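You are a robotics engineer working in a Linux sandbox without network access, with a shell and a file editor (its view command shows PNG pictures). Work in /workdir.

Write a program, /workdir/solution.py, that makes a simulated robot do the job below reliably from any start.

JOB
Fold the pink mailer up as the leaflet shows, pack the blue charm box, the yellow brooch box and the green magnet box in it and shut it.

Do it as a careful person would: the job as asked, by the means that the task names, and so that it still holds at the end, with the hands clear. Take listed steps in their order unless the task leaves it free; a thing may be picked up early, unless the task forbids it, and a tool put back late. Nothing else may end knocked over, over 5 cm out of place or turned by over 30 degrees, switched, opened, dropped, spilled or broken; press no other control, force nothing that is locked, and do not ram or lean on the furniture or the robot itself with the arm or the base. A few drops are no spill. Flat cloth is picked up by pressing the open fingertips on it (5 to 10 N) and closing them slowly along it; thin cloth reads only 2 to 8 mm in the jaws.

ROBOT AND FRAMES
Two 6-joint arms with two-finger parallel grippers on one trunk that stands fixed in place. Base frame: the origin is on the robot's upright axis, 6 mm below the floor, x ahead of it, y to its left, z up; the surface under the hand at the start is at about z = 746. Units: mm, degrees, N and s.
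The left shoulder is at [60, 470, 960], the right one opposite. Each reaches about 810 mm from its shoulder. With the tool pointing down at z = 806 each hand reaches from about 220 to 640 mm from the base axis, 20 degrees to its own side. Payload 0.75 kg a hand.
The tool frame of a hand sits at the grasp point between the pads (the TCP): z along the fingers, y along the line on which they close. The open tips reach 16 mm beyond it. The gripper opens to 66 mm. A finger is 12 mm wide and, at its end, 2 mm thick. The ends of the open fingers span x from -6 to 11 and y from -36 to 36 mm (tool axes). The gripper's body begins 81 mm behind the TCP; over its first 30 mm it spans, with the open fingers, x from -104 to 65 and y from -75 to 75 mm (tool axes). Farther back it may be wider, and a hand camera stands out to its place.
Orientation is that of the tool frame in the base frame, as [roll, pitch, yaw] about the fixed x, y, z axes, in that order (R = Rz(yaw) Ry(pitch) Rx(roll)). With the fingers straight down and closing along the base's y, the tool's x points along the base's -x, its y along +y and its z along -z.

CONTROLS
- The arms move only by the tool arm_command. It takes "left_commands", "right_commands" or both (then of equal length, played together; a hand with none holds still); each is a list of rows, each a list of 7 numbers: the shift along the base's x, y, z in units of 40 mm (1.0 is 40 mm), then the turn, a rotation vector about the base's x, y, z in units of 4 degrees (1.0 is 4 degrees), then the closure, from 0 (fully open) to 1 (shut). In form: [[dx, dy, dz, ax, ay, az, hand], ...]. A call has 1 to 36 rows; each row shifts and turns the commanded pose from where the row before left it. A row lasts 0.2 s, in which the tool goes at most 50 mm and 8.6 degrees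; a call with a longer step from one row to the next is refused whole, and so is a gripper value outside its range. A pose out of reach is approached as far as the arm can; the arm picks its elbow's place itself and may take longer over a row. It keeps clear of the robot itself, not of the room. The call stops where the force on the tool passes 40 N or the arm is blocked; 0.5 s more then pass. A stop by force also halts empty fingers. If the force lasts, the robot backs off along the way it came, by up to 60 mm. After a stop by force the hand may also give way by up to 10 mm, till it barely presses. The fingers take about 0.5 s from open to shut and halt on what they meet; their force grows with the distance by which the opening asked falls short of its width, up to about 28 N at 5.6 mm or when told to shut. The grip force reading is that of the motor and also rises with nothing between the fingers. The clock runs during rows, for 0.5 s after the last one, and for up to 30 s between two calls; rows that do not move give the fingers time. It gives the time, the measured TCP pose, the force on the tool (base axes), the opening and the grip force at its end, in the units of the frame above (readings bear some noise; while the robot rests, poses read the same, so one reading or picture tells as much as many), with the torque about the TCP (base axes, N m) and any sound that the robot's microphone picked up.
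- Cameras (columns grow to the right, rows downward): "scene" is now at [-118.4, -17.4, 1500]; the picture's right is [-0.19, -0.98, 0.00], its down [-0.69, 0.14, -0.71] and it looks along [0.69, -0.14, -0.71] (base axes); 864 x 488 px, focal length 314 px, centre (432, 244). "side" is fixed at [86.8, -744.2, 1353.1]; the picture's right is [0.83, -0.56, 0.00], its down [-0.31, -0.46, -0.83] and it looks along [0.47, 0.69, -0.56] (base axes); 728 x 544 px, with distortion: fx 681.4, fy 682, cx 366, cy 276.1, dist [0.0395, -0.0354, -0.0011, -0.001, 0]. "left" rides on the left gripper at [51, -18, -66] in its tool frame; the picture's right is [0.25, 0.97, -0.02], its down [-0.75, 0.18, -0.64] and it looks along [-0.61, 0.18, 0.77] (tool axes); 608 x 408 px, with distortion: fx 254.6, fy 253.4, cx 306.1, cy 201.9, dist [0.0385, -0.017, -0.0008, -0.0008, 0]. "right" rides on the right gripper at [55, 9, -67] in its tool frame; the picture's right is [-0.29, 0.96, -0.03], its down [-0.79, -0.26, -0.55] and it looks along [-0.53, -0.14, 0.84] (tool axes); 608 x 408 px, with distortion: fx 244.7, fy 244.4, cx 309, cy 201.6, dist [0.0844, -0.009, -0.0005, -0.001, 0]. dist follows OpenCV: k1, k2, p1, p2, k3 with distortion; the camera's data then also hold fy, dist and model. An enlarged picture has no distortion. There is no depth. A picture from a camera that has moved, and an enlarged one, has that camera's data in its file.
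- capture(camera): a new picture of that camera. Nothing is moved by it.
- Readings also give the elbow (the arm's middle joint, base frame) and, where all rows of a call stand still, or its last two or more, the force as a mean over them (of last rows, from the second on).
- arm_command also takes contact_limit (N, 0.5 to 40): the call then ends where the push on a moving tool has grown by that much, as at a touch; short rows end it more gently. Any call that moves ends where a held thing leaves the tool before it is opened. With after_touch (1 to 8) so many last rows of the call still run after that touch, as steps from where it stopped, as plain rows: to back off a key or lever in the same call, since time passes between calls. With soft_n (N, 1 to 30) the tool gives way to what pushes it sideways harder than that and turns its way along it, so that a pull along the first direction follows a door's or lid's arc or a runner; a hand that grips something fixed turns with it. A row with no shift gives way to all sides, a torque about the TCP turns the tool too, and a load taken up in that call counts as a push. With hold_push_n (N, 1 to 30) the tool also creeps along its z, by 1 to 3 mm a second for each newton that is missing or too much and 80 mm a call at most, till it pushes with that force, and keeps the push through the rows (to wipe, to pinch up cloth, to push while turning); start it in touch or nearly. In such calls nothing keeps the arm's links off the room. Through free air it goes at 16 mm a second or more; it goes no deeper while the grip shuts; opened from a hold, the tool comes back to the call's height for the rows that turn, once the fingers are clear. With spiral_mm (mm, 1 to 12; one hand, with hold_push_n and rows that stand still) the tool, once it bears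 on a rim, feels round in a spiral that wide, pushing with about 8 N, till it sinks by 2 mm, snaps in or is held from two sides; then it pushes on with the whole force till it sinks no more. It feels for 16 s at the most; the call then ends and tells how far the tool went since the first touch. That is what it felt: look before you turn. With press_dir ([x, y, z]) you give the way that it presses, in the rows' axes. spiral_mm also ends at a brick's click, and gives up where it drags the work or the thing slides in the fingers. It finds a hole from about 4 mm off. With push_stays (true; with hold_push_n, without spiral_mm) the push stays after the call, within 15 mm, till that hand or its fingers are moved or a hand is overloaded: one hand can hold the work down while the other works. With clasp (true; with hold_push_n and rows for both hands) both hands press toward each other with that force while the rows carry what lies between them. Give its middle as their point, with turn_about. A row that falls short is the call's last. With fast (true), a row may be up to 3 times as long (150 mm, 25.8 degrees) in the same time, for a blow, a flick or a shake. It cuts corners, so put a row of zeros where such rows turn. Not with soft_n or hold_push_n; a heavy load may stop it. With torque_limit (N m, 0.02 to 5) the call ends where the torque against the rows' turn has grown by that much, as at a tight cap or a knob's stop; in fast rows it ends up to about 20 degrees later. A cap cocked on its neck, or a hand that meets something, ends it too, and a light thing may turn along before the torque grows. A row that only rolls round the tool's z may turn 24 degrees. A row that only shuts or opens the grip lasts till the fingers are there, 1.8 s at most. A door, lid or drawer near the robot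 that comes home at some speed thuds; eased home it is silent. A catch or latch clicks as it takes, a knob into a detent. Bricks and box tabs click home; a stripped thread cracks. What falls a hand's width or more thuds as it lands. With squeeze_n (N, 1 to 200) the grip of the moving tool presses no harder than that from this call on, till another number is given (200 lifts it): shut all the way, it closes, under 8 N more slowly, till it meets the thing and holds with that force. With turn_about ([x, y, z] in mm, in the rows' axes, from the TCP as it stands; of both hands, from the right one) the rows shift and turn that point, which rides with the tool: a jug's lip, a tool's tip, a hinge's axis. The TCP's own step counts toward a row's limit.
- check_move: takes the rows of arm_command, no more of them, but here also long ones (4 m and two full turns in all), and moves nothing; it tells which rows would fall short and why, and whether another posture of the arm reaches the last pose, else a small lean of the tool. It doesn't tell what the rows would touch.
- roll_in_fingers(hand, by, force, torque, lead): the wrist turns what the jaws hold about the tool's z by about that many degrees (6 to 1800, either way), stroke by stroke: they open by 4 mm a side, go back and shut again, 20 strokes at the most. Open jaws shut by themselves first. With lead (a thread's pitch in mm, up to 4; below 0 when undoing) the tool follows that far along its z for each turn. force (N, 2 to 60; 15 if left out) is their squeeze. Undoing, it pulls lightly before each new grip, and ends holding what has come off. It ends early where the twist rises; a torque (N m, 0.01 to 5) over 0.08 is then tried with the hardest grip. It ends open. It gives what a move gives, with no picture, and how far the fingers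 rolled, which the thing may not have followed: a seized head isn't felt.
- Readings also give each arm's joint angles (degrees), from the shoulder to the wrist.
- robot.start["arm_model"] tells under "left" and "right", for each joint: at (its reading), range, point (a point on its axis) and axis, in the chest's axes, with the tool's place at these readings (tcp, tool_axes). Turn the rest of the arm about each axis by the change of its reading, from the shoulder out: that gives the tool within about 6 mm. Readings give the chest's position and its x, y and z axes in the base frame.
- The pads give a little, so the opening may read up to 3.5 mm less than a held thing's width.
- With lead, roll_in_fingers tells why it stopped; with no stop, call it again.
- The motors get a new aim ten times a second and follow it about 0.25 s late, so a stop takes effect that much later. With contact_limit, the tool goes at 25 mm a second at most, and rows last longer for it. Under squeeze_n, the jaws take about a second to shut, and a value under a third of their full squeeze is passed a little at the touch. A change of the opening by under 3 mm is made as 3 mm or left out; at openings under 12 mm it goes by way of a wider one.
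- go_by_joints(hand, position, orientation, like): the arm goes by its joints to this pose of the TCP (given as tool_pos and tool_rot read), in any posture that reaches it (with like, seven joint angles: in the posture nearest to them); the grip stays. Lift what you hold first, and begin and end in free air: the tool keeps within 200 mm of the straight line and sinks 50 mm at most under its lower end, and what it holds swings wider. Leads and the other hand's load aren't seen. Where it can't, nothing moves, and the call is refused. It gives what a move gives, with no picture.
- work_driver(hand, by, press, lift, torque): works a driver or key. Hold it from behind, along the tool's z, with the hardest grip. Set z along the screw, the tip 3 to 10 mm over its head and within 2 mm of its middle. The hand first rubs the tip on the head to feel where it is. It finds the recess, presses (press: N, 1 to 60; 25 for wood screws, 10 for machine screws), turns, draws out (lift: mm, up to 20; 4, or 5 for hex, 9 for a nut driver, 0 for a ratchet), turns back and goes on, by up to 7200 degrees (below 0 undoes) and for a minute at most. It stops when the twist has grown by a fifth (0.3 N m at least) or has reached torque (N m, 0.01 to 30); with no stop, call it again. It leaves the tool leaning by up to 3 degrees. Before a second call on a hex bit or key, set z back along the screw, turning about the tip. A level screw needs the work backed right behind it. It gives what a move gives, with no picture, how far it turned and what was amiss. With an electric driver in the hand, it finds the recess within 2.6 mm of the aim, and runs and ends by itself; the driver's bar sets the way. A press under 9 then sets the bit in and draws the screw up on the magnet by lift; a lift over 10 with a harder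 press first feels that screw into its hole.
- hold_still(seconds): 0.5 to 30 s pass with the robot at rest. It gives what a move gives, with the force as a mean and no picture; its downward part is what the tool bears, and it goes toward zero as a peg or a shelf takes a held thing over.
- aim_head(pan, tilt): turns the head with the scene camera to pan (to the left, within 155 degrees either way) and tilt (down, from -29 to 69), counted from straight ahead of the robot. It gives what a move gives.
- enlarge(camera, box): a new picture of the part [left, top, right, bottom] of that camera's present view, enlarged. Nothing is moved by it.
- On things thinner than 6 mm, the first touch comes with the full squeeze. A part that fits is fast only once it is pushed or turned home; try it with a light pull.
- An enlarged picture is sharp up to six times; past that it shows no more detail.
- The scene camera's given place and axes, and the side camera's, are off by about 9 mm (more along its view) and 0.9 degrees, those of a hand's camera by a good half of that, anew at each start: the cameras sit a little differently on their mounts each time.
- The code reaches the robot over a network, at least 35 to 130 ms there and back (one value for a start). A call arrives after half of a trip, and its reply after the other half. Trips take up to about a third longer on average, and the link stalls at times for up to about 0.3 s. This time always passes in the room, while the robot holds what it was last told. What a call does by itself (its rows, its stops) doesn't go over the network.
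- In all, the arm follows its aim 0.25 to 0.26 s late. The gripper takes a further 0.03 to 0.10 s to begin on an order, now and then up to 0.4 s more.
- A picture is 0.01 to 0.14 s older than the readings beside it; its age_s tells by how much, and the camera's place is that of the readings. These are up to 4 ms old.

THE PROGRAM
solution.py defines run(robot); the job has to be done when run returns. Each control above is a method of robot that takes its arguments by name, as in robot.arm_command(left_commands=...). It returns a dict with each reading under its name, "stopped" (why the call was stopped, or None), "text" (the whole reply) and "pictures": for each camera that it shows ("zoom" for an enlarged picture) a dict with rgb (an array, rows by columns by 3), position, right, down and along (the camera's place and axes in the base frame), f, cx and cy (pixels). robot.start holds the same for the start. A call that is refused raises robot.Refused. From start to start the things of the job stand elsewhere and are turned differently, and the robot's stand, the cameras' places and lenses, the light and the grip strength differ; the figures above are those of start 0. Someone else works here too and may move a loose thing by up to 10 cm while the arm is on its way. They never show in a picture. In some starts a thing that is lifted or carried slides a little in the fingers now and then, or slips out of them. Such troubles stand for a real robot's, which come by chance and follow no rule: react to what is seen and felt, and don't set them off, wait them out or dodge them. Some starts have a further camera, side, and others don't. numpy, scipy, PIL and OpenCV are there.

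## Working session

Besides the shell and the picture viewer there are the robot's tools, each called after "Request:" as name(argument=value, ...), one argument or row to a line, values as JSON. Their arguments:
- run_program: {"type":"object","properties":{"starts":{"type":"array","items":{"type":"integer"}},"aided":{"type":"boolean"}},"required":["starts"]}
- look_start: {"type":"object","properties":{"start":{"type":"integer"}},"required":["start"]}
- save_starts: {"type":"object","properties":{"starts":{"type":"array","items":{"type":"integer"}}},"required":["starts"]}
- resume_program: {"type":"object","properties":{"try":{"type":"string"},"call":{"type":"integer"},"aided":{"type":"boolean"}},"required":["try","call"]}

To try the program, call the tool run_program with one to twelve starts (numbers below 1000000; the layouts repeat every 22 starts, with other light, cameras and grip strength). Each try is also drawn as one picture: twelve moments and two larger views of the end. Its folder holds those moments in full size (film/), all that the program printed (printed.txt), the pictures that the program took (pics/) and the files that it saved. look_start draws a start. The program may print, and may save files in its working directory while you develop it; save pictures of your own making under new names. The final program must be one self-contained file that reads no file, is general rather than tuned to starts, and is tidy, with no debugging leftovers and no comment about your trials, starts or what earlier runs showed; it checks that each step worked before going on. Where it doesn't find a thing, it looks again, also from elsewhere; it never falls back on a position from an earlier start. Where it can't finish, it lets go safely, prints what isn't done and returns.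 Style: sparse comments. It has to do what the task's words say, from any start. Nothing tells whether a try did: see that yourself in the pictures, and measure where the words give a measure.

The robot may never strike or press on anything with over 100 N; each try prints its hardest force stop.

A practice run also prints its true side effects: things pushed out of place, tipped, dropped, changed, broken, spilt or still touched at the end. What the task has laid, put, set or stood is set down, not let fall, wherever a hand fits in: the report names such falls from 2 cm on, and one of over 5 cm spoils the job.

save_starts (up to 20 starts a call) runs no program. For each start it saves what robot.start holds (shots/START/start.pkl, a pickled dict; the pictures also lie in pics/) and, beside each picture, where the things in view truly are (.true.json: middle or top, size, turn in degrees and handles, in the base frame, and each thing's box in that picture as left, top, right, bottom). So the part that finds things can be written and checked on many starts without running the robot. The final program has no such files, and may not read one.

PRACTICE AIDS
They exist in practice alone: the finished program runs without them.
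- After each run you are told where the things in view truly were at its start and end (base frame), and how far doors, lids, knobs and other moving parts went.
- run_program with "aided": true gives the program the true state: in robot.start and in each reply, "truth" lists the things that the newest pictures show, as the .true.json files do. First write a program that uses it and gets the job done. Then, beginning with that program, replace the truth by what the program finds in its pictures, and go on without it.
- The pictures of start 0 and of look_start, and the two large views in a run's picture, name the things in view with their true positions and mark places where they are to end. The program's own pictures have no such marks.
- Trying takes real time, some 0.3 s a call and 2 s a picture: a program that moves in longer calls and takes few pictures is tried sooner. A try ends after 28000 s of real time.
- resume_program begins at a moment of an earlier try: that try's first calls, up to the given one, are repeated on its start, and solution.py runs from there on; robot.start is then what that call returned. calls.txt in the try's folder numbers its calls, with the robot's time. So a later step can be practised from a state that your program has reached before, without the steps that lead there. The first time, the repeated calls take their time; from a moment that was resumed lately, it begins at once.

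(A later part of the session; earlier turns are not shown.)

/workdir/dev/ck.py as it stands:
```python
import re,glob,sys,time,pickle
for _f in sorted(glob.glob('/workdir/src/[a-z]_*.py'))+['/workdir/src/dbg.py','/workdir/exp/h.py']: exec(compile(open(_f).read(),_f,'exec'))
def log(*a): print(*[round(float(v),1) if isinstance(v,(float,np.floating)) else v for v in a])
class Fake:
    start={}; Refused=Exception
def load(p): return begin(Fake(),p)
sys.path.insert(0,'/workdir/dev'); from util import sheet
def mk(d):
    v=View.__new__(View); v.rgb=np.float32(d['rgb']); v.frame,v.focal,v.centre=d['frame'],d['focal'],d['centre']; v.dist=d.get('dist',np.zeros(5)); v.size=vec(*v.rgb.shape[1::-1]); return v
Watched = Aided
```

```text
truly, parts that move: pink mailer front wall turns from 90 (shut) to 0 (open) degrees: 0 at the start, 0 to 147.9 on the way, 89.4 at the end; pink mailer left front ear turns from 90 (shut) to 0 (open) degrees: -0 at the start, -27.8 to 149.3 on the way, 89.5 at the end; pink mailer left outer wall turns from 90 (shut) to 0 (open) degrees: -0 at the start, -12.1 to 90.3 on the way, 89.6 at the end; pink mailer left inner wall turns from 90 (shut) to 0 (open) degrees: 0 at the start, 0 to 105.1 on the way, 99.1 at the end; pink mailer back wall turns from 90 (shut) to 0 (open) degrees: -0 at the start, -0.3 to 91.7 on the way, 90.9 at the end; pink mailer left wall top turns from 90 (shut) to 0 (open) degrees: 0 at the start, -0.4 to 98 on the way, 80.1 at the end; pink mailer right front ear turns from 90 (shut) to 0 (open) degrees: -0 at the start, -27.8 to 151.2 on the way, 89.5 at the end; pink mailer right outer wall turns from 90 (shut) to 0 (open) degrees: -0 at the start, -0 to 90.4 on the way, 89.6 at the end
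The mailer is folded, packed and shut.

start 153: the program ran to its end; ended at 1502 s after 572 calls; force stops 0; side effects: none; picture: runs/121_start153/film.png
truly, at the start (base frame, mm): pink mailer middle [430.0, -229.0, 736.0], turned -94.0 degrees; blue charm box middle [357.0, 211.0, 747.0], turned 145.0 degrees; pink mailer inside top [434.0, -229.0, 738.0], turned -94.0 degrees; yellow brooch box middle [387.0, 67.0, 747.0], turned -127.0 degrees; green magnet box middle [377.0, 139.0, 747.0], turned -168.0 degrees; pink mailer front wall middle [343.0, -223.0, 736.0], turned to 0.0 degrees (shut 90.0, open 0.0); pink mailer left front ear middle [352.0, -108.0, 736.0], turned to -0.0 degrees (shut 90.0, open 0.0); pink mailer left outer wall middle [439.0, -104.0, 736.0], turned to -0.0 degrees (shut 90.0, open 0.0); pink mailer left wall top middle [442.0, -70.0, 736.0], turned to 0.0 degrees (shut 90.0, open 0.0); pink mailer left inner wall middle [444.0, -35.0, 736.0], turned to 0.0 degrees (shut 90.0, open 0.0); pink mailer left back ear middle [525.0, -121.0, 736.0], turned to 0.0 degrees (shut 90.0, open 0.0); pink mailer back wall middle [518.0, -235.0, 736.0], turned to -0.0 degrees (shut 90.0, open 0.0); white order tray middle [377.0, 139.0, 740.0], turned -164.0 degrees; pink mailer right front ear middle [336.0, -338.0, 736.0], turned to -0.0 degrees (shut 90.0, open 0.0); pink mailer right outer wall middle [421.0, -354.0, 736.0], turned to -0.0 degrees (shut 90.0, open 0.0); pink mailer right back ear middle [509.0, -350.0, 736.0], turned to 0.0 degrees (shut 90.0, open 0.0)
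truly, at the end (base frame, mm): pink mailer middle [417.0, -159.0, 736.0], turned 105.0 degrees; blue charm box middle [409.0, -162.0, 746.0], turned 15.0 degrees; pink mailer inside top [414.0, -160.0, 738.0], turned 105.0 degrees; yellow brooch box middle [420.0, -211.0, 746.0], turned 9.0 degrees; green magnet box middle [397.0, -113.0, 746.0], turned 21.0 degrees; pink mailer left wall top middle [441.0, -247.0, 800.0], turned to 80.0 degrees (shut 90.0, open 0.0); pink mailer left back ear middle [411.0, -254.0, 766.0], turned to 89.5 degrees (shut 90.0, open 0.0); pink doll bodice middle [556.0, 356.0, 761.0], turned -83.0 degrees; pink mailer left outer wall middle [441.0, -250.0, 768.0], turned to 89.6 degrees (shut 90.0, open 0.0); round doll plinth middle [587.0, 480.0, 795.0], turned -83.0 degrees; pink mailer left lid wing middle [437.0, -239.0, 774.0], turned to 89.1 degrees (shut 90.0, open 0.0); pink mailer left inner wall middle [440.0, -243.0, 770.0], turned to 99.2 degrees (shut 90.0, open 0.0); pink mailer left front ear middle [471.0, -238.0, 767.0], turned to 89.5 degrees (shut 90.0, open 0.0); apple doll arm middle [552.0, 277.0, 757.0], turned -83.0 degrees; doll work board middle [621.0, 484.0, 745.0], turned -83.0 degrees; plain doll arm middle [612.0, 371.0, 754.0], turned -83.0 degrees
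truly, parts that move: pink mailer front wall turns from 90 (shut) to 0 (open) degrees: 0 at the start, 0 to 148 on the way, 89.4 at the end; pink mailer left front ear turns from 90 (shut) to 0 (open) degrees: -0 at the start, -27.8 to 150.7 on the way, 89.5 at the end; pink mailer left outer wall turns from 90 (shut) to 0 (open) degrees: -0 at the start, -8.3 to 90.4 on the way, 89.6 at the end; pink mailer left wall top turns from 90 (shut) to 0 (open) degrees: 0 at the start, -0.4 to 98.3 on the way, 80 at the end; pink mailer left inner wall turns from 90 (shut) to 0 (open) degrees: 0 at the start, 0 to 110.9 on the way, 99.2 at the end; pink mailer left back ear turns from 90 (shut) to 0 (open) degrees: 0 at the start, -77.1 to 151.9 on the way, 89.5 at the end; pink mailer back wall turns from 90 (shut) to 0 (open) degrees: -0 at the start, -0.2 to 92 on the way, 90.9 at the end; pink mailer right front ear turns from 90 (shut) to 0 (open) degrees: -0 at the start, -27.8 to 151.3 on the way, 89.5 at the end
The mailer is folded, packed and shut.

start 154: the program ran to its end; ended at 1379 s after 522 calls; force stops 0; side effects: none; picture: runs/121_start154/film.png
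truly, at the start (base frame, mm): pink mailer middle [407.0, -212.0, 747.0], turned -87.0 degrees; blue charm box middle [514.0, 93.0, 759.0], turned -51.0 degrees; pink mailer inside top [411.0, -212.0, 749.0], turned -87.0 degrees; yellow brooch box middle [340.0, 71.0, 759.0], turned -22.0 degrees; green magnet box middle [420.0, 90.0, 759.0], turned 131.0 degrees; pink mailer front wall middle [320.0, -217.0, 747.0], turned to 0.0 degrees (shut 90.0, open 0.0); white order tray middle [423.0, 79.0, 752.0], turned -85.0 degrees; pink mailer right front ear middle [327.0, -332.0, 747.0], turned to -0.0 degrees (shut 90.0, open 0.0); pink mailer left inner wall middle [397.0, -18.0, 747.0], turned to 0.0 degrees (shut 90.0, open 0.0); pink mailer right outer wall middle [414.0, -337.0, 747.0], turned to -0.0 degrees (shut 90.0, open 0.0); pink mailer left front ear middle [314.0, -102.0, 747.0], turned to -0.0 degrees (shut 90.0, open 0.0); pink mailer back wall middle [495.0, -207.0, 747.0], turned to -0.0 degrees (shut 90.0, open 0.0); pink mailer left wall top middle [398.0, -52.0, 747.0], turned to 0.0 degrees (shut 90.0, open 0.0); pink mailer left outer wall middle [400.0, -87.0, 747.0], turned to -0.0 degrees (shut 90.0, open 0.0); pink mailer right wall top middle [416.0, -372.0, 747.0], turned to 0.0 degrees (shut 90.0, open 0.0); pink mailer right back ear middle [500.0, -322.0, 747.0], turned to 0.0 degrees (shut 90.0, open 0.0)
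truly, at the end (base frame, mm): pink mailer middle [415.0, -139.0, 747.0], turned 105.0 degrees; blue charm box middle [408.0, -141.0, 757.0], turned 15.0 degrees; pink mailer inside top [411.0, -140.0, 749.0], turned 105.0 degrees; yellow brooch box middle [427.0, -191.0, 757.0], turned 15.0 degrees; green magnet box middle [394.0, -91.0, 757.0], turned 21.0 degrees; pink mailer left wall top middle [439.0, -226.0, 811.0], turned to 79.9 degrees (shut 90.0, open 0.0); pink mailer left back ear middle [409.0, -234.0, 777.0], turned to 89.5 degrees (shut 90.0, open 0.0); pink mailer left outer wall middle [439.0, -229.0, 779.0], turned to 89.6 degrees (shut 90.0, open 0.0); pink mailer left lid wing middle [435.0, -218.0, 785.0], turned to 89.1 degrees (shut 90.0, open 0.0); pink mailer left inner wall middle [438.0, -222.0, 781.0], turned to 99.3 degrees (shut 90.0, open 0.0); round doll plinth middle [585.0, 451.0, 804.0], turned -87.0 degrees; pink doll bodice middle [549.0, 336.0, 771.0], turned -87.0 degrees; pink mailer left front ear middle [469.0, -217.0, 778.0], turned to 89.5 degrees (shut 90.0, open 0.0); white petticoat middle [605.0, 594.0, 761.0], turned -87.0 degrees; doll work board middle [618.0, 453.0, 755.0], turned -87.0 degrees; pink mailer back wall middle [361.0, -153.0, 779.0], turned to 90.9 degrees (shut 90.0, open 0.0)
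truly, parts that move: pink mailer front wall turns from 90 (shut) to 0 (open) degrees: 0 at the start, -0.1 to 147 on the way, 89.4 at the end; pink mailer right front ear turns from 90 (shut) to 0 (open) degrees: -0 at the start, -24.9 to 151.9 on the way, 89.5 at the end; pink mailer left inner wall turns from 90 (shut) to 0 (open) degrees: 0 at the start, 0 to 100.6 on the way, 99.3 at the end; pink mailer right outer wall turns from 90 (shut) to 0 (open) degrees: -0 at the start, -0 to 90.4 on the way, 89.6 at the end; pink mailer left front ear turns from 90 (shut) to 0 (open) degrees: -0 at the start, -24.9 to 149.6 on the way, 89.5 at the end; pink mailer back wall turns from 90 (shut) to 0 (open) degrees: -0 at the start, -0.3 to 92.2 on the way, 90.9 at the end; pink mailer left wall top turns from 90 (shut) to 0 (open) degrees: 0 at the start, -0.5 to 97.9 on the way, 79.9 at the end; pink mailer left outer wall turns from 90 (shut) to 0 (open) degrees: -0 at the start, -8.7 to 90.4 on the way, 89.6 at the end
The mailer is folded, packed and shut.

start 155: the program ran to its end; ended at 1820 s after 692 calls; force stops 0; side effects: none; picture: runs/121_start155/film.png
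truly, at the start (base frame, mm): pink mailer middle [328.0, -200.0, 740.0], turned -97.0 degrees; blue charm box middle [357.0, 235.0, 751.0], turned 132.0 degrees; pink mailer inside top [332.0, -200.0, 741.0], turned -97.0 degrees; yellow brooch box middle [285.0, 113.0, 751.0], turned 52.0 degrees; green magnet box middle [322.0, 180.0, 751.0], turned 125.0 degrees; white order tray middle [328.0, 162.0, 744.0], turned 147.0 degrees; apple doll arm middle [488.0, 273.0, 760.0], turned -89.0 degrees; pink mailer left inner wall middle [351.0, -7.0, 740.0], turned to 0.0 degrees (shut 90.0, open 0.0); red hat flower middle [563.0, 226.0, 755.0], turned -89.0 degrees; pink mailer back wall middle [415.0, -211.0, 740.0], turned to -0.0 degrees (shut 90.0, open 0.0); pink mailer left wall top middle [347.0, -41.0, 740.0], turned to 0.0 degrees (shut 90.0, open 0.0); pink mailer left back ear middle [427.0, -96.0, 740.0], turned to 0.0 degrees (shut 90.0, open 0.0); pink doll bodice middle [500.0, 348.0, 764.0], turned -89.0 degrees; pink mailer right back ear middle [400.0, -324.0, 740.0], turned to 0.0 degrees (shut 90.0, open 0.0); pink mailer front wall middle [241.0, -189.0, 740.0], turned to 0.0 degrees (shut 90.0, open 0.0); yellow doll collar middle [567.0, 287.0, 754.0], turned -89.0 degrees
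truly, at the end (base frame, mm): pink mailer middle [401.0, -133.0, 740.0], turned 105.0 degrees; blue charm box middle [402.0, -132.0, 750.0], turned 15.0 degrees; pink mailer inside top [397.0, -134.0, 741.0], turned 105.0 degrees; yellow brooch box middle [410.0, -182.0, 750.0], turned -169.0 degrees; green magnet box middle [388.0, -84.0, 750.0], turned 12.0 degrees; pink mailer left wall top middle [425.0, -220.0, 803.0], turned to 80.6 degrees (shut 90.0, open 0.0); round doll plinth middle [541.0, 462.0, 796.0], turned -89.0 degrees; pink doll bodice middle [500.0, 348.0, 764.0], turned -89.0 degrees; pink mailer left back ear middle [395.0, -228.0, 769.0], turned to 89.5 degrees (shut 90.0, open 0.0); pink mailer left outer wall middle [426.0, -223.0, 771.0], turned to 89.6 degrees (shut 90.0, open 0.0); pink mailer left lid wing middle [421.0, -213.0, 777.0], turned to 89.1 degrees (shut 90.0, open 0.0); pink mailer left inner wall middle [424.0, -217.0, 773.0], turned to 98.7 degrees (shut 90.0, open 0.0); pink mailer left front ear middle [455.0, -212.0, 770.0], turned to 89.5 degrees (shut 90.0, open 0.0); doll work board middle [574.0, 462.0, 748.0], turned -89.0 degrees; white petticoat middle [568.0, 604.0, 754.0], turned -89.0 degrees; plain doll arm middle [554.0, 356.0, 756.0], turned -89.0 degrees
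truly, parts that move: pink mailer left inner wall turns from 90 (shut) to 0 (open) degrees: 0 at the start, 0 to 102.7 on the way, 98.7 at the end; pink mailer back wall turns from 90 (shut) to 0 (open) degrees: -0 at the start, -1.1 to 91.7 on the way, 90.9 at the end; pink mailer left wall top turns from 90 (shut) to 0 (open) degrees: 0 at the start, -0.4 to 98.7 on the way, 80.6 at the end; pink mailer left back ear turns from 90 (shut) to 0 (open) degrees: 0 at the start, -78.3 to 153.1 on the way, 89.5 at the end; pink mailer right back ear turns from 90 (shut) to 0 (open) degrees: 0 at the start, -77.7 to 155.3 on the way, 89.5 at the end; pink mailer front wall turns from 90 (shut) to 0 (open) degrees: 0 at the start, -0.2 to 148.1 on the way, 89.4 at the end; pink mailer left outer wall turns from 90 (shut) to 0 (open) degrees: -0 at the start, -11.3 to 90.4 on the way, 89.6 at the end; pink mailer right outer wall turns from 90 (shut) to 0 (open) degrees: -0 at the start, -0.3 to 90.4 on the way, 89.6 at the end
The mailer is folded, packed and shut.

start 156: the program ran to its end; ended at 1622 s after 634 calls; force stops 0; side effects: none; picture: runs/121_start156/film.png
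truly, at the start (base frame, mm): pink mailer middle [372.0, -267.0, 734.0], turned -108.0 degrees; blue charm box middle [302.0, 51.0, 745.0], turned 89.0 degrees; pink mailer inside top [376.0, -268.0, 735.0], turned -108.0 degrees; yellow brooch box middle [371.0, 60.0, 745.0], turned 106.0 degrees; green magnet box middle [230.0, 27.0, 745.0], turned -87.0 degrees; pink mailer right outer wall middle [334.0, -386.0, 734.0], turned to -0.0 degrees (shut 90.0, open 0.0); white order tray middle [299.0, 47.0, 738.0], turned -89.0 degrees; pink mailer right wall top middle [324.0, -419.0, 734.0], turned to 0.0 degrees (shut 90.0, open 0.0); pink mailer right back ear middle [420.0, -402.0, 734.0], turned to 0.0 degrees (shut 90.0, open 0.0); pink mailer right inner wall middle [313.0, -452.0, 734.0], turned to 0.0 degrees (shut 90.0, open 0.0); pink mailer left inner wall middle [431.0, -82.0, 734.0], turned to 0.0 degrees (shut 90.0, open 0.0); pink mailer right front ear middle [255.0, -350.0, 734.0], turned to -0.0 degrees (shut 90.0, open 0.0); pink mailer left wall top middle [421.0, -114.0, 734.0], turned to 0.0 degrees (shut 90.0, open 0.0); pink mailer back wall middle [456.0, -293.0, 734.0], turned to -0.0 degrees (shut 90.0, open 0.0); pink mailer left front ear middle [324.0, -131.0, 734.0], turned to -0.0 degrees (shut 90.0, open 0.0); pink mailer right lid wing middle [507.0, -420.0, 734.0], turned to 0.0 degrees (shut 90.0, open 0.0)
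truly, at the end (base frame, mm): pink mailer middle [424.0, -160.0, 734.0], turned 105.0 degrees; blue charm box middle [437.0, -212.0, 745.0], turned 15.0 degrees; pink mailer inside top [420.0, -161.0, 735.0], turned 105.0 degrees; yellow brooch box middle [407.0, -109.0, 745.0], turned -162.0 degrees; green magnet box middle [420.0, -161.0, 745.0], turned -165.0 degrees; round doll plinth middle [480.0, 425.0, 791.0], turned -87.0 degrees; pink doll bodice middle [441.0, 302.0, 759.0], turned -87.0 degrees; doll work board middle [515.0, 426.0, 742.0], turned -87.0 degrees; white petticoat middle [503.0, 576.0, 749.0], turned -87.0 degrees; plain doll arm middle [498.0, 314.0, 751.0], turned -87.0 degrees; pink mailer left wall top middle [447.0, -247.0, 797.0], turned to 80.3 degrees (shut 90.0, open 0.0); pink mailer left back ear middle [417.0, -255.0, 763.0], turned to 89.5 degrees (shut 90.0, open 0.0); pink mailer left outer wall middle [448.0, -250.0, 765.0], turned to 89.6 degrees (shut 90.0, open 0.0); pink mailer left lid wing middle [444.0, -240.0, 771.0], turned to 89.1 degrees (shut 90.0, open 0.0); pink mailer left inner wall middle [446.0, -243.0, 767.0], turned to 98.9 degrees (shut 90.0, open 0.0); apple doll arm middle [432.0, 223.0, 755.0], turned -87.0 degrees
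truly, parts that move: pink mailer right outer wall turns from 90 (shut) to 0 (open) degrees: -0 at the start, -0 to 90.4 on the way, 89.6 at the end; pink mailer right wall top turns from 90 (shut) to 0 (open) degrees: 0 at the start, -0.3 to 97.6 on the way, 94.6 at the end; pink mailer right back ear turns from 90 (shut) to 0 (open) degrees: 0 at the start, -77.4 to 155.1 on the way, 89.5 at the end; pink mailer right inner wall turns from 90 (shut) to 0 (open) degrees: 0 at the start, -0.2 to 111 on the way, 84.7 at the end; pink mailer left inner wall turns from 90 (shut) to 0 (open) degrees: 0 at the start, 0 to 111.1 on the way, 98.9 at the end; pink mailer right front ear turns from 90 (shut) to 0 (open) degrees: -0 at the start, -35 to 151.7 on the way, 89.5 at the end; pink mailer left wall top turns from 90 (shut) to 0 (open) degrees: 0 at the start, -0.3 to 98.6 on the way, 80.3 at the end; pink mailer back wall turns from 90 (shut) to 0 (open) degrees: -0 at the start, -0.4 to 91.8 on the way, 90.9 at the end
The mailer is folded, packed and shut.

start 157: the program ran to its end; ended at 1638 s after 637 calls; force stops 0; side effects: none; picture: runs/121_start157/film.png
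truly, at the start (base frame, mm): pink mailer middle [404.0, -231.0, 735.0], turned -104.0 degrees; blue charm box middle [519.0, 41.0, 746.0], turned -116.0 degrees; pink mailer inside top [408.0, -232.0, 736.0], turned -104.0 degrees; yellow brooch box middle [358.0, 82.0, 746.0], turned -101.0 degrees; green magnet box middle [436.0, 68.0, 746.0], turned 82.0 degrees; pink mailer right outer wall middle [374.0, -352.0, 735.0], turned to -0.0 degrees (shut 90.0, open 0.0); pink mailer right front ear middle [292.0, -322.0, 735.0], turned to -0.0 degrees (shut 90.0, open 0.0); pink mailer right wall top middle [365.0, -386.0, 735.0], turned to 0.0 degrees (shut 90.0, open 0.0); pink mailer front wall middle [319.0, -210.0, 735.0], turned to 0.0 degrees (shut 90.0, open 0.0); pink mailer right back ear middle [460.0, -363.0, 735.0], turned to 0.0 degrees (shut 90.0, open 0.0); pink mailer right inner wall middle [357.0, -420.0, 735.0], turned to 0.0 degrees (shut 90.0, open 0.0); pink mailer back wall middle [489.0, -252.0, 735.0], turned to -0.0 degrees (shut 90.0, open 0.0); white order tray middle [440.0, 59.0, 739.0], turned 79.0 degrees; pink mailer right lid wing middle [548.0, -375.0, 735.0], turned to 0.0 degrees (shut 90.0, open 0.0); pink mailer left front ear middle [347.0, -99.0, 735.0], turned to -0.0 degrees (shut 90.0, open 0.0); pink mailer left outer wall middle [434.0, -110.0, 735.0], turned to -0.0 degrees (shut 90.0, open 0.0)
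truly, at the end (base frame, mm): pink mailer middle [392.0, -118.0, 735.0], turned 126.0 degrees; blue charm box middle [390.0, -122.0, 745.0], turned 36.0 degrees; pink mailer inside top [389.0, -120.0, 736.0], turned 126.0 degrees; yellow brooch box middle [419.0, -163.0, 745.0], turned 30.0 degrees; green magnet box middle [359.0, -81.0, 745.0], turned -138.0 degrees; pink doll bodice middle [510.0, 363.0, 760.0], turned -86.0 degrees; round doll plinth middle [547.0, 489.0, 791.0], turned -86.0 degrees; pink mailer left back ear middle [420.0, -209.0, 764.0], turned to 89.5 degrees (shut 90.0, open 0.0); pink mailer left wall top middle [445.0, -191.0, 798.0], turned to 79.8 degrees (shut 90.0, open 0.0); doll work board middle [583.0, 491.0, 743.0], turned -86.0 degrees; apple doll arm middle [503.0, 281.0, 756.0], turned -86.0 degrees; plain doll arm middle [569.0, 376.0, 753.0], turned -86.0 degrees; pink mailer left outer wall middle [447.0, -194.0, 766.0], turned to 89.6 degrees (shut 90.0, open 0.0); pink mailer left lid wing middle [440.0, -185.0, 772.0], turned to 89.1 degrees (shut 90.0, open 0.0); pink mailer left inner wall middle [443.0, -188.0, 768.0], turned to 99.5 degrees (shut 90.0, open 0.0); white petticoat middle [567.0, 644.0, 750.0], turned -86.0 degrees
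truly, parts that move: pink mailer right outer wall turns from 90 (shut) to 0 (open) degrees: -0 at the start, -0 to 90.4 on the way, 89.6 at the end; pink mailer right front ear turns from 90 (shut) to 0 (open) degrees: -0 at the start, -33.8 to 150.9 on the way, 89.5 at the end; pink mailer right wall top turns from 90 (shut) to 0 (open) degrees: 0 at the start, -0.5 to 98.9 on the way, 94.4 at the end; pink mailer front wall turns from 90 (shut) to 0 (open) degrees: 0 at the start, 0 to 149.8 on the way, 89.4 at the end; pink mailer right back ear turns from 90 (shut) to 0 (open) degrees: 0 at the start, -74.9 to 154.4 on the way, 89.5 at the end; pink mailer right inner wall turns from 90 (shut) to 0 (open) degrees: 0 at the start, -0.1 to 100.7 on the way, 84.9 at the end; pink mailer back wall turns from 90 (shut) to 0 (open) degrees: -0 at the start, -0.4 to 91.7 on the way, 90.9 at the end; pink mailer right lid wing turns from 90 (shut) to 0 (open) degrees: 0 at the start, -7.3 to 145.3 on the way, 89 at the end
The mailer is folded, packed and shut.

start 158: the program ran to its end; ended at 1673 s after 655 calls; force stops 0; side effects: none; picture: runs/121_start158/film.png
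truly, at the start (base frame, mm): pink mailer middle [352.0, -175.0, 738.0], turned -107.0 degrees; blue charm box middle [356.0, 130.0, 749.0], turned -27.0 degrees; pink mailer inside top [356.0, -176.0, 739.0], turned -107.0 degrees; yellow brooch box middle [432.0, 106.0, 749.0], turned 86.0 degrees; green magnet box middle [269.0, 134.0, 749.0], turned 88.0 degrees; pink mailer front wall middle [268.0, -148.0, 738.0], turned to 0.0 degrees (shut 90.0, open 0.0); white order tray middle [344.0, 126.0, 742.0], turned -96.0 degrees; pink mailer left front ear middle [304.0, -39.0, 738.0], turned to -0.0 degrees (shut 90.0, open 0.0); pink mailer left outer wall middle [389.0, -55.0, 738.0], turned to -0.0 degrees (shut 90.0, open 0.0); pink mailer right front ear middle [235.0, -258.0, 738.0], turned to -0.0 degrees (shut 90.0, open 0.0); pink mailer back wall middle [436.0, -201.0, 738.0], turned to -0.0 degrees (shut 90.0, open 0.0); pink mailer right outer wall middle [314.0, -294.0, 738.0], turned to -0.0 degrees (shut 90.0, open 0.0); pink mailer left inner wall middle [410.0, 11.0, 738.0], turned to 0.0 degrees (shut 90.0, open 0.0); pink mailer left wall top middle [400.0, -22.0, 738.0], turned to 0.0 degrees (shut 90.0, open 0.0); pink mailer left back ear middle [469.0, -91.0, 738.0], turned to 0.0 degrees (shut 90.0, open 0.0); pink mailer right wall top middle [304.0, -327.0, 738.0], turned to 0.0 degrees (shut 90.0, open 0.0)
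truly, at the end (base frame, mm): pink mailer middle [407.0, -196.0, 738.0], turned 91.0 degrees; blue charm box middle [397.0, -144.0, 748.0], turned 4.0 degrees; pink mailer inside top [403.0, -196.0, 739.0], turned 91.0 degrees; yellow brooch box middle [403.0, -196.0, 748.0], turned 1.0 degrees; green magnet box middle [406.0, -248.0, 748.0], turned 0.0 degrees; pink mailer left wall top middle [409.0, -286.0, 801.0], turned to 80.8 degrees (shut 90.0, open 0.0); pink doll bodice middle [484.0, 409.0, 761.0], turned -91.0 degrees; pink mailer left back ear middle [379.0, -287.0, 767.0], turned to 89.5 degrees (shut 90.0, open 0.0); pink mailer left outer wall middle [410.0, -289.0, 769.0], turned to 89.6 degrees (shut 90.0, open 0.0); pink mailer left lid wing middle [408.0, -278.0, 775.0], turned to 89.1 degrees (shut 90.0, open 0.0); pink mailer left inner wall middle [409.0, -282.0, 771.0], turned to 98.5 degrees (shut 90.0, open 0.0); pink mailer left front ear middle [441.0, -285.0, 768.0], turned to 89.5 degrees (shut 90.0, open 0.0); teal t-shirt middle [518.0, -584.0, 758.0], its own corners (two of the hem, then the upper outer ends) [[468.0, -606.0, 739.0], [522.0, -578.0, 738.0], [550.0, -646.0, 737.0], [476.0, -468.0, 738.0]], the middle of its top edge [564.0, -549.0, 738.0], 22% lying open; round doll plinth middle [528.0, 522.0, 793.0], turned -91.0 degrees; apple doll arm middle [471.0, 335.0, 757.0], turned -91.0 degrees; plain doll arm middle [538.0, 416.0, 754.0], turned -91.0 degrees
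truly, parts that move: pink mailer front wall turns from 90 (shut) to 0 (open) degrees: 0 at the start, -0.1 to 149.2 on the way, 89.4 at the end; pink mailer left front ear turns from 90 (shut) to 0 (open) degrees: -0 at the start, -30.8 to 147.5 on the way, 89.5 at the end; pink mailer left outer wall turns from 90 (shut) to 0 (open) degrees: -0 at the start, -13 to 90.3 on the way, 89.6 at the end; pink mailer right front ear turns from 90 (shut) to 0 (open) degrees: -0 at the start, -30.8 to 151.6 on the way, 89.5 at the end; pink mailer back wall turns from 90 (shut) to 0 (open) degrees: -0 at the start, -1.5 to 92 on the way, 90.9 at the end; pink mailer right outer wall turns from 90 (shut) to 0 (open) degrees: -0 at the start, -0.3 to 90.4 on the way, 89.6 at the end; pink mailer left inner wall turns from 90 (shut) to 0 (open) degrees: 0 at the start, 0 to 111.2 on the way, 98.5 at the end; pink mailer left wall top turns from 90 (shut) to 0 (open) degrees: 0 at the start, -0.4 to 98.4 on the way, 80.8 at the end
The mailer is folded, packed and shut.

start 159: the program ran to its end; ended at 1758 s after 676 calls; force stops 1, the hardest at 47 N; side effects: none; picture: runs/121_start159/film.png
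truly, at the start (base frame, mm): pink mailer middle [306.0, -220.0, 736.0], turned -100.0 degrees; blue charm box middle [308.0, 103.0, 748.0], turned -125.0 degrees; pink mailer inside top [310.0, -221.0, 738.0], turned -100.0 degrees; yellow brooch box middle [350.0, 237.0, 748.0], turned 151.0 degrees; green magnet box middle [330.0, 182.0, 748.0], turned -22.0 degrees; white order tray middle [330.0, 182.0, 741.0], turned -23.0 degrees; pink mailer left inner wall middle [340.0, -29.0, 736.0], turned to 0.0 degrees (shut 90.0, open 0.0); pink mailer left wall top middle [334.0, -63.0, 736.0], turned to 0.0 degrees (shut 90.0, open 0.0); pink mailer left outer wall middle [328.0, -97.0, 736.0], turned to -0.0 degrees (shut 90.0, open 0.0); pink mailer left back ear middle [411.0, -122.0, 736.0], turned to 0.0 degrees (shut 90.0, open 0.0); pink mailer left front ear middle [241.0, -92.0, 736.0], turned to -0.0 degrees (shut 90.0, open 0.0); pink mailer back wall middle [393.0, -236.0, 736.0], turned to -0.0 degrees (shut 90.0, open 0.0); pink mailer front wall middle [219.0, -205.0, 736.0], turned to 0.0 degrees (shut 90.0, open 0.0); pink mailer left lid wing middle [496.0, -148.0, 736.0], turned to 0.0 degrees (shut 90.0, open 0.0); apple doll arm middle [508.0, 286.0, 756.0], turned -93.0 degrees; pink mailer lid middle [477.0, -251.0, 736.0], turned to -0.0 degrees (shut 90.0, open 0.0)
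truly, at the end (base frame, mm): pink mailer middle [401.0, -160.0, 736.0], turned 103.0 degrees; blue charm box middle [409.0, -211.0, 747.0], turned 9.0 degrees; pink mailer inside top [397.0, -161.0, 738.0], turned 103.0 degrees; yellow brooch box middle [397.0, -161.0, 747.0], turned -167.0 degrees; green magnet box middle [389.0, -111.0, 747.0], turned 13.0 degrees; pink mailer left wall top middle [422.0, -248.0, 800.0], turned to 80.3 degrees (shut 90.0, open 0.0); pink mailer left back ear middle [392.0, -255.0, 766.0], turned to 89.5 degrees (shut 90.0, open 0.0); pink mailer left outer wall middle [423.0, -251.0, 768.0], turned to 89.6 degrees (shut 90.0, open 0.0); pink mailer left lid wing middle [419.0, -241.0, 774.0], turned to 89.1 degrees (shut 90.0, open 0.0); pink mailer left inner wall middle [421.0, -244.0, 770.0], turned to 99.0 degrees (shut 90.0, open 0.0); pink doll bodice middle [525.0, 363.0, 760.0], turned -93.0 degrees; teal t-shirt middle [516.0, -625.0, 756.0], its own corners (two of the hem, then the upper outer ends) [[464.0, -645.0, 738.0], [520.0, -620.0, 737.0], [545.0, -689.0, 736.0], [480.0, -508.0, 736.0]], the middle of its top edge [564.0, -593.0, 737.0], 22% lying open; round doll plinth middle [577.0, 478.0, 795.0], turned -93.0 degrees; pink mailer left front ear middle [453.0, -241.0, 767.0], turned to 89.5 degrees (shut 90.0, open 0.0); apple doll arm middle [508.0, 286.0, 756.0], turned -93.0 degrees; plain doll arm middle [583.0, 368.0, 753.0], turned -93.0 degrees
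truly, parts that move: pink mailer left inner wall turns from 90 (shut) to 0 (open) degrees: 0 at the start, 0 to 105 on the way, 99 at the end; pink mailer left wall top turns from 90 (shut) to 0 (open) degrees: 0 at the start, -0.4 to 98.7 on the way, 80.3 at the end; pink mailer left outer wall turns from 90 (shut) to 0 (open) degrees: -0 at the start, -13 to 90.4 on the way, 89.6 at the end; pink mailer left back ear turns from 90 (shut) to 0 (open) degrees: 0 at the start, -77 to 152.5 on the way, 89.5 at the end; pink mailer left front ear turns from 90 (shut) to 0 (open) degrees: -0 at the start, -27.8 to 150 on the way, 89.5 at the end; pink mailer back wall turns from 90 (shut) to 0 (open) degrees: -0 at the start, -0.3 to 91.9 on the way, 90.9 at the end; pink mailer front wall turns from 90 (shut) to 0 (open) degrees: 0 at the start, 0 to 148.2 on the way, 89.5 at the end; pink mailer left lid wing turns from 90 (shut) to 0 (open) degrees: 0 at the start, 0 to 146.6 on the way, 89.1 at the end
Setback: the right arm was stopped in row 6 (right hand): the force on the tool passed its limit at 47 N (the readings are from after the stop); the commanded pose is now the measured one
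The mailer is folded, packed and shut.

start 160: the program ran to its end; ended at 1558 s after 610 calls; force stops 0; side effects: none; picture: runs/121_start160/film.png
truly, at the start (base frame, mm): pink mailer middle [410.0, -276.0, 751.0], turned -31.0 degrees; blue charm box middle [426.0, 77.0, 763.0], turned 74.0 degrees; pink mailer inside top [412.0, -272.0, 752.0], turned -31.0 degrees; yellow brooch box middle [506.0, 64.0, 763.0], turned 4.0 degrees; green magnet box middle [361.0, 48.0, 763.0], turned 92.0 degrees; pink mailer left outer wall middle [304.0, -211.0, 751.0], turned to -0.0 degrees (shut 90.0, open 0.0); pink mailer front wall middle [365.0, -351.0, 751.0], turned to 0.0 degrees (shut 90.0, open 0.0); pink mailer back wall middle [456.0, -200.0, 751.0], turned to -0.0 degrees (shut 90.0, open 0.0); pink mailer left front ear middle [267.0, -290.0, 751.0], turned to -0.0 degrees (shut 90.0, open 0.0); pink mailer left wall top middle [274.0, -193.0, 751.0], turned to -0.0 degrees (shut 90.0, open 0.0); pink mailer left back ear middle [357.0, -142.0, 751.0], turned to 0.0 degrees (shut 90.0, open 0.0); pink mailer left inner wall middle [244.0, -175.0, 751.0], turned to -0.0 degrees (shut 90.0, open 0.0); pink mailer right outer wall middle [517.0, -341.0, 751.0], turned to -0.0 degrees (shut 90.0, open 0.0); pink mailer right front ear middle [464.0, -409.0, 751.0], turned to -0.0 degrees (shut 90.0, open 0.0); pink mailer right back ear middle [554.0, -261.0, 751.0], turned to 0.0 degrees (shut 90.0, open 0.0); pink mailer lid middle [501.0, -127.0, 751.0], turned to -0.0 degrees (shut 90.0, open 0.0)
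truly, at the end (base frame, mm): pink mailer middle [391.0, -126.0, 751.0], turned 106.0 degrees; blue charm box middle [376.0, -75.0, 762.0], turned 12.0 degrees; pink mailer inside top [387.0, -127.0, 752.0], turned 106.0 degrees; yellow brooch box middle [387.0, -127.0, 762.0], turned 16.0 degrees; green magnet box middle [396.0, -180.0, 762.0], turned -167.0 degrees; pink mailer left wall top middle [416.0, -213.0, 815.0], turned to 79.6 degrees (shut 90.0, open 0.0); pink mailer left back ear middle [386.0, -221.0, 781.0], turned to 89.5 degrees (shut 90.0, open 0.0); pink mailer left outer wall middle [417.0, -216.0, 783.0], turned to 89.6 degrees (shut 90.0, open 0.0); pink mailer left lid wing middle [413.0, -205.0, 789.0], turned to 89.1 degrees (shut 90.0, open 0.0); pink mailer left inner wall middle [415.0, -209.0, 784.0], turned to 99.6 degrees (shut 90.0, open 0.0); pink doll bodice middle [555.0, 364.0, 776.0], turned -89.0 degrees; pink mailer left front ear middle [447.0, -204.0, 781.0], turned to 89.5 degrees (shut 90.0, open 0.0); round doll plinth middle [600.0, 487.0, 808.0], turned -89.0 degrees; pink mailer back wall middle [337.0, -141.0, 783.0], turned to 90.9 degrees (shut 90.0, open 0.0); pink mailer lid middle [391.0, -126.0, 812.0], turned to 91.4 degrees (shut 90.0, open 0.0); apple doll arm middle [543.0, 283.0, 772.0], turned -89.0 degrees
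truly, parts that move: pink mailer left outer wall turns from 90 (shut) to 0 (open) degrees: -0 at the start, -11.8 to 90.3 on the way, 89.6 at the end; pink mailer front wall turns from 90 (shut) to 0 (open) degrees: 0 at the start, 0 to 149.2 on the way, 89.4 at the end; pink mailer back wall turns from 90 (shut) to 0 (open) degrees: -0 at the start, -0.4 to 91.8 on the way, 90.9 at the end; pink mailer left front ear turns from 90 (shut) to 0 (open) degrees: -0 at the start, -31 to 149.5 on the way, 89.5 at the end; pink mailer left wall top turns from 90 (shut) to 0 (open) degrees: -0 at the start, -0.4 to 98.6 on the way, 79.6 at the end; pink mailer left back ear turns from 90 (shut) to 0 (open) degrees: 0 at the start, -75.8 to 152.1 on the way, 89.5 at the end; pink mailer left inner wall turns from 90 (shut) to 0 (open) degrees: -0 at the start, -0 to 110.8 on the way, 99.6 at the end; pink mailer right outer wall turns from 90 (shut) to 0 (open) degrees: -0 at the start, -0 to 90.4 on the way, 89.6 at the end
Setback: the right arm was held back by the robot's body
Setback: the blue charm box has moved
The mailer is folded, packed and shut.

start 161: the program ran to its end; ended at 1446 s after 563 calls; force stops 0; side effects: none; picture: runs/121_start161/film.png
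truly, at the start (base frame, mm): pink mailer middle [392.0, -240.0, 751.0], turned -118.0 degrees; blue charm box middle [404.0, 68.0, 763.0], turned 159.0 degrees; pink mailer inside top [396.0, -242.0, 753.0], turned -118.0 degrees; yellow brooch box middle [400.0, 159.0, 763.0], turned 41.0 degrees; green magnet box middle [397.0, 242.0, 763.0], turned 118.0 degrees; white order tray middle [400.0, 159.0, 756.0], turned -178.0 degrees; pink mailer left front ear middle [370.0, -98.0, 751.0], turned to -0.0 degrees (shut 90.0, open 0.0); pink mailer left inner wall middle [484.0, -69.0, 751.0], turned to 0.0 degrees (shut 90.0, open 0.0); pink mailer front wall middle [315.0, -199.0, 751.0], turned to 0.0 degrees (shut 90.0, open 0.0); pink mailer left wall top middle [468.0, -99.0, 751.0], turned to 0.0 degrees (shut 90.0, open 0.0); pink mailer right front ear middle [262.0, -300.0, 751.0], turned to -0.0 degrees (shut 90.0, open 0.0); pink mailer left outer wall middle [451.0, -130.0, 751.0], turned to -0.0 degrees (shut 90.0, open 0.0); pink mailer back wall middle [470.0, -282.0, 751.0], turned to -0.0 degrees (shut 90.0, open 0.0); pink mailer right outer wall middle [333.0, -350.0, 751.0], turned to -0.0 degrees (shut 90.0, open 0.0); apple doll arm middle [576.0, 256.0, 772.0], turned -98.0 degrees; pink mailer right wall top middle [317.0, -381.0, 751.0], turned to 0.0 degrees (shut 90.0, open 0.0)
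truly, at the end (base frame, mm): pink mailer middle [419.0, -152.0, 751.0], turned 103.0 degrees; blue charm box middle [425.0, -205.0, 762.0], turned -170.0 degrees; pink mailer inside top [415.0, -153.0, 753.0], turned 103.0 degrees; yellow brooch box middle [404.0, -102.0, 762.0], turned -165.0 degrees; green magnet box middle [417.0, -153.0, 762.0], turned 13.0 degrees; pink mailer left wall top middle [440.0, -239.0, 815.0], turned to 80.0 degrees (shut 90.0, open 0.0); pink mailer left back ear middle [410.0, -246.0, 781.0], turned to 89.5 degrees (shut 90.0, open 0.0); pink mailer left outer wall middle [441.0, -243.0, 783.0], turned to 89.6 degrees (shut 90.0, open 0.0); pink mailer left lid wing middle [437.0, -232.0, 789.0], turned to 89.1 degrees (shut 90.0, open 0.0); teal t-shirt middle [504.0, -656.0, 772.0], its own corners (two of the hem, then the upper outer ends) [[451.0, -672.0, 752.0], [509.0, -651.0, 751.0], [527.0, -722.0, 751.0], [478.0, -536.0, 751.0]], the middle of its top edge [554.0, -628.0, 752.0], 22% lying open; pink mailer left inner wall middle [439.0, -236.0, 784.0], turned to 99.2 degrees (shut 90.0, open 0.0); pink mailer left front ear middle [471.0, -232.0, 782.0], turned to 89.5 degrees (shut 90.0, open 0.0); pink doll bodice middle [599.0, 329.0, 776.0], turned -98.0 degrees; pink mailer back wall middle [365.0, -165.0, 783.0], turned to 90.9 degrees (shut 90.0, open 0.0); pink mailer lid middle [419.0, -152.0, 812.0], turned to 91.4 degrees (shut 90.0, open 0.0); round doll plinth middle [659.0, 438.0, 810.0], turned -98.0 degrees
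truly, parts that move: pink mailer left front ear turns from 90 (shut) to 0 (open) degrees: -0 at the start, -41.7 to 150.6 on the way, 89.5 at the end; pink mailer left inner wall turns from 90 (shut) to 0 (open) degrees: 0 at the start, 0 to 100.4 on the way, 99.2 at the end; pink mailer front wall turns from 90 (shut) to 0 (open) degrees: 0 at the start, 0 to 151.8 on the way, 89.4 at the end; pink mailer left wall top turns from 90 (shut) to 0 (open) degrees: 0 at the start, -0.3 to 98.3 on the way, 80 at the end; pink mailer right front ear turns from 90 (shut) to 0 (open) degrees: -0 at the start, -41.7 to 151.7 on the way, 89.5 at the end; pink mailer left outer wall turns from 90 (shut) to 0 (open) degrees: -0 at the start, -14.3 to 90.4 on the way, 89.6 at the end; pink mailer back wall turns from 90 (shut) to 0 (open) degrees: -0 at the start, -0.4 to 91.4 on the way, 90.9 at the end; pink mailer right outer wall turns from 90 (shut) to 0 (open) degrees: -0 at the start, -0.1 to 90.4 on the way, 89.6 at the end
The mailer is folded, packed and shut.
```

```bash
cd /workdir; cmp solution.py final_v2.py && echo same; wc -l solution.py; ls runs | tail -15; ls runs/121_start152 runs/121_start152/film; cd dev; python3 sim.py 116_start116/c549 2>&1 | tail -20
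```

```text
same
2139 solution.py
118_start139
119_start131
120_start131
121_start150
121_start151
121_start152
121_start153
121_start154
121_start155
121_start156
121_start157
121_start158
121_start159
121_start160
121_start161
runs/121_start152:
calls.txt
film
film.png
pics
printed.txt
solution.py

runs/121_start152/film:
00_0s.png
01_55s.png
02_103s.png
03_172s.png
04_282s.png
05_394s.png
06_617s.png
07_812s.png
08_1001s.png
09_1242s.png
10_1458s.png
11_1716s.png
116_start116/c549 hand the yellow brooch box over (445,-141) y-167 lid=-50 tuck=63 Lw=91 Rw=87
Traceback (most recent call last):
  File "/workdir/dev/sim.py", line 19, in <module>
    j=load(c); offline(j); s=j.next_step(); print(c,s.name,show(j.mailer)); j.do(*s.actions)
                                                                            ~~~~^^^^^^^^^^^^
  File "/workdir/src/d_plan.py", line 179, in do
    raise OutOfReach("the hand has no clear way")
ck.OutOfReach: the hand has no clear way
```

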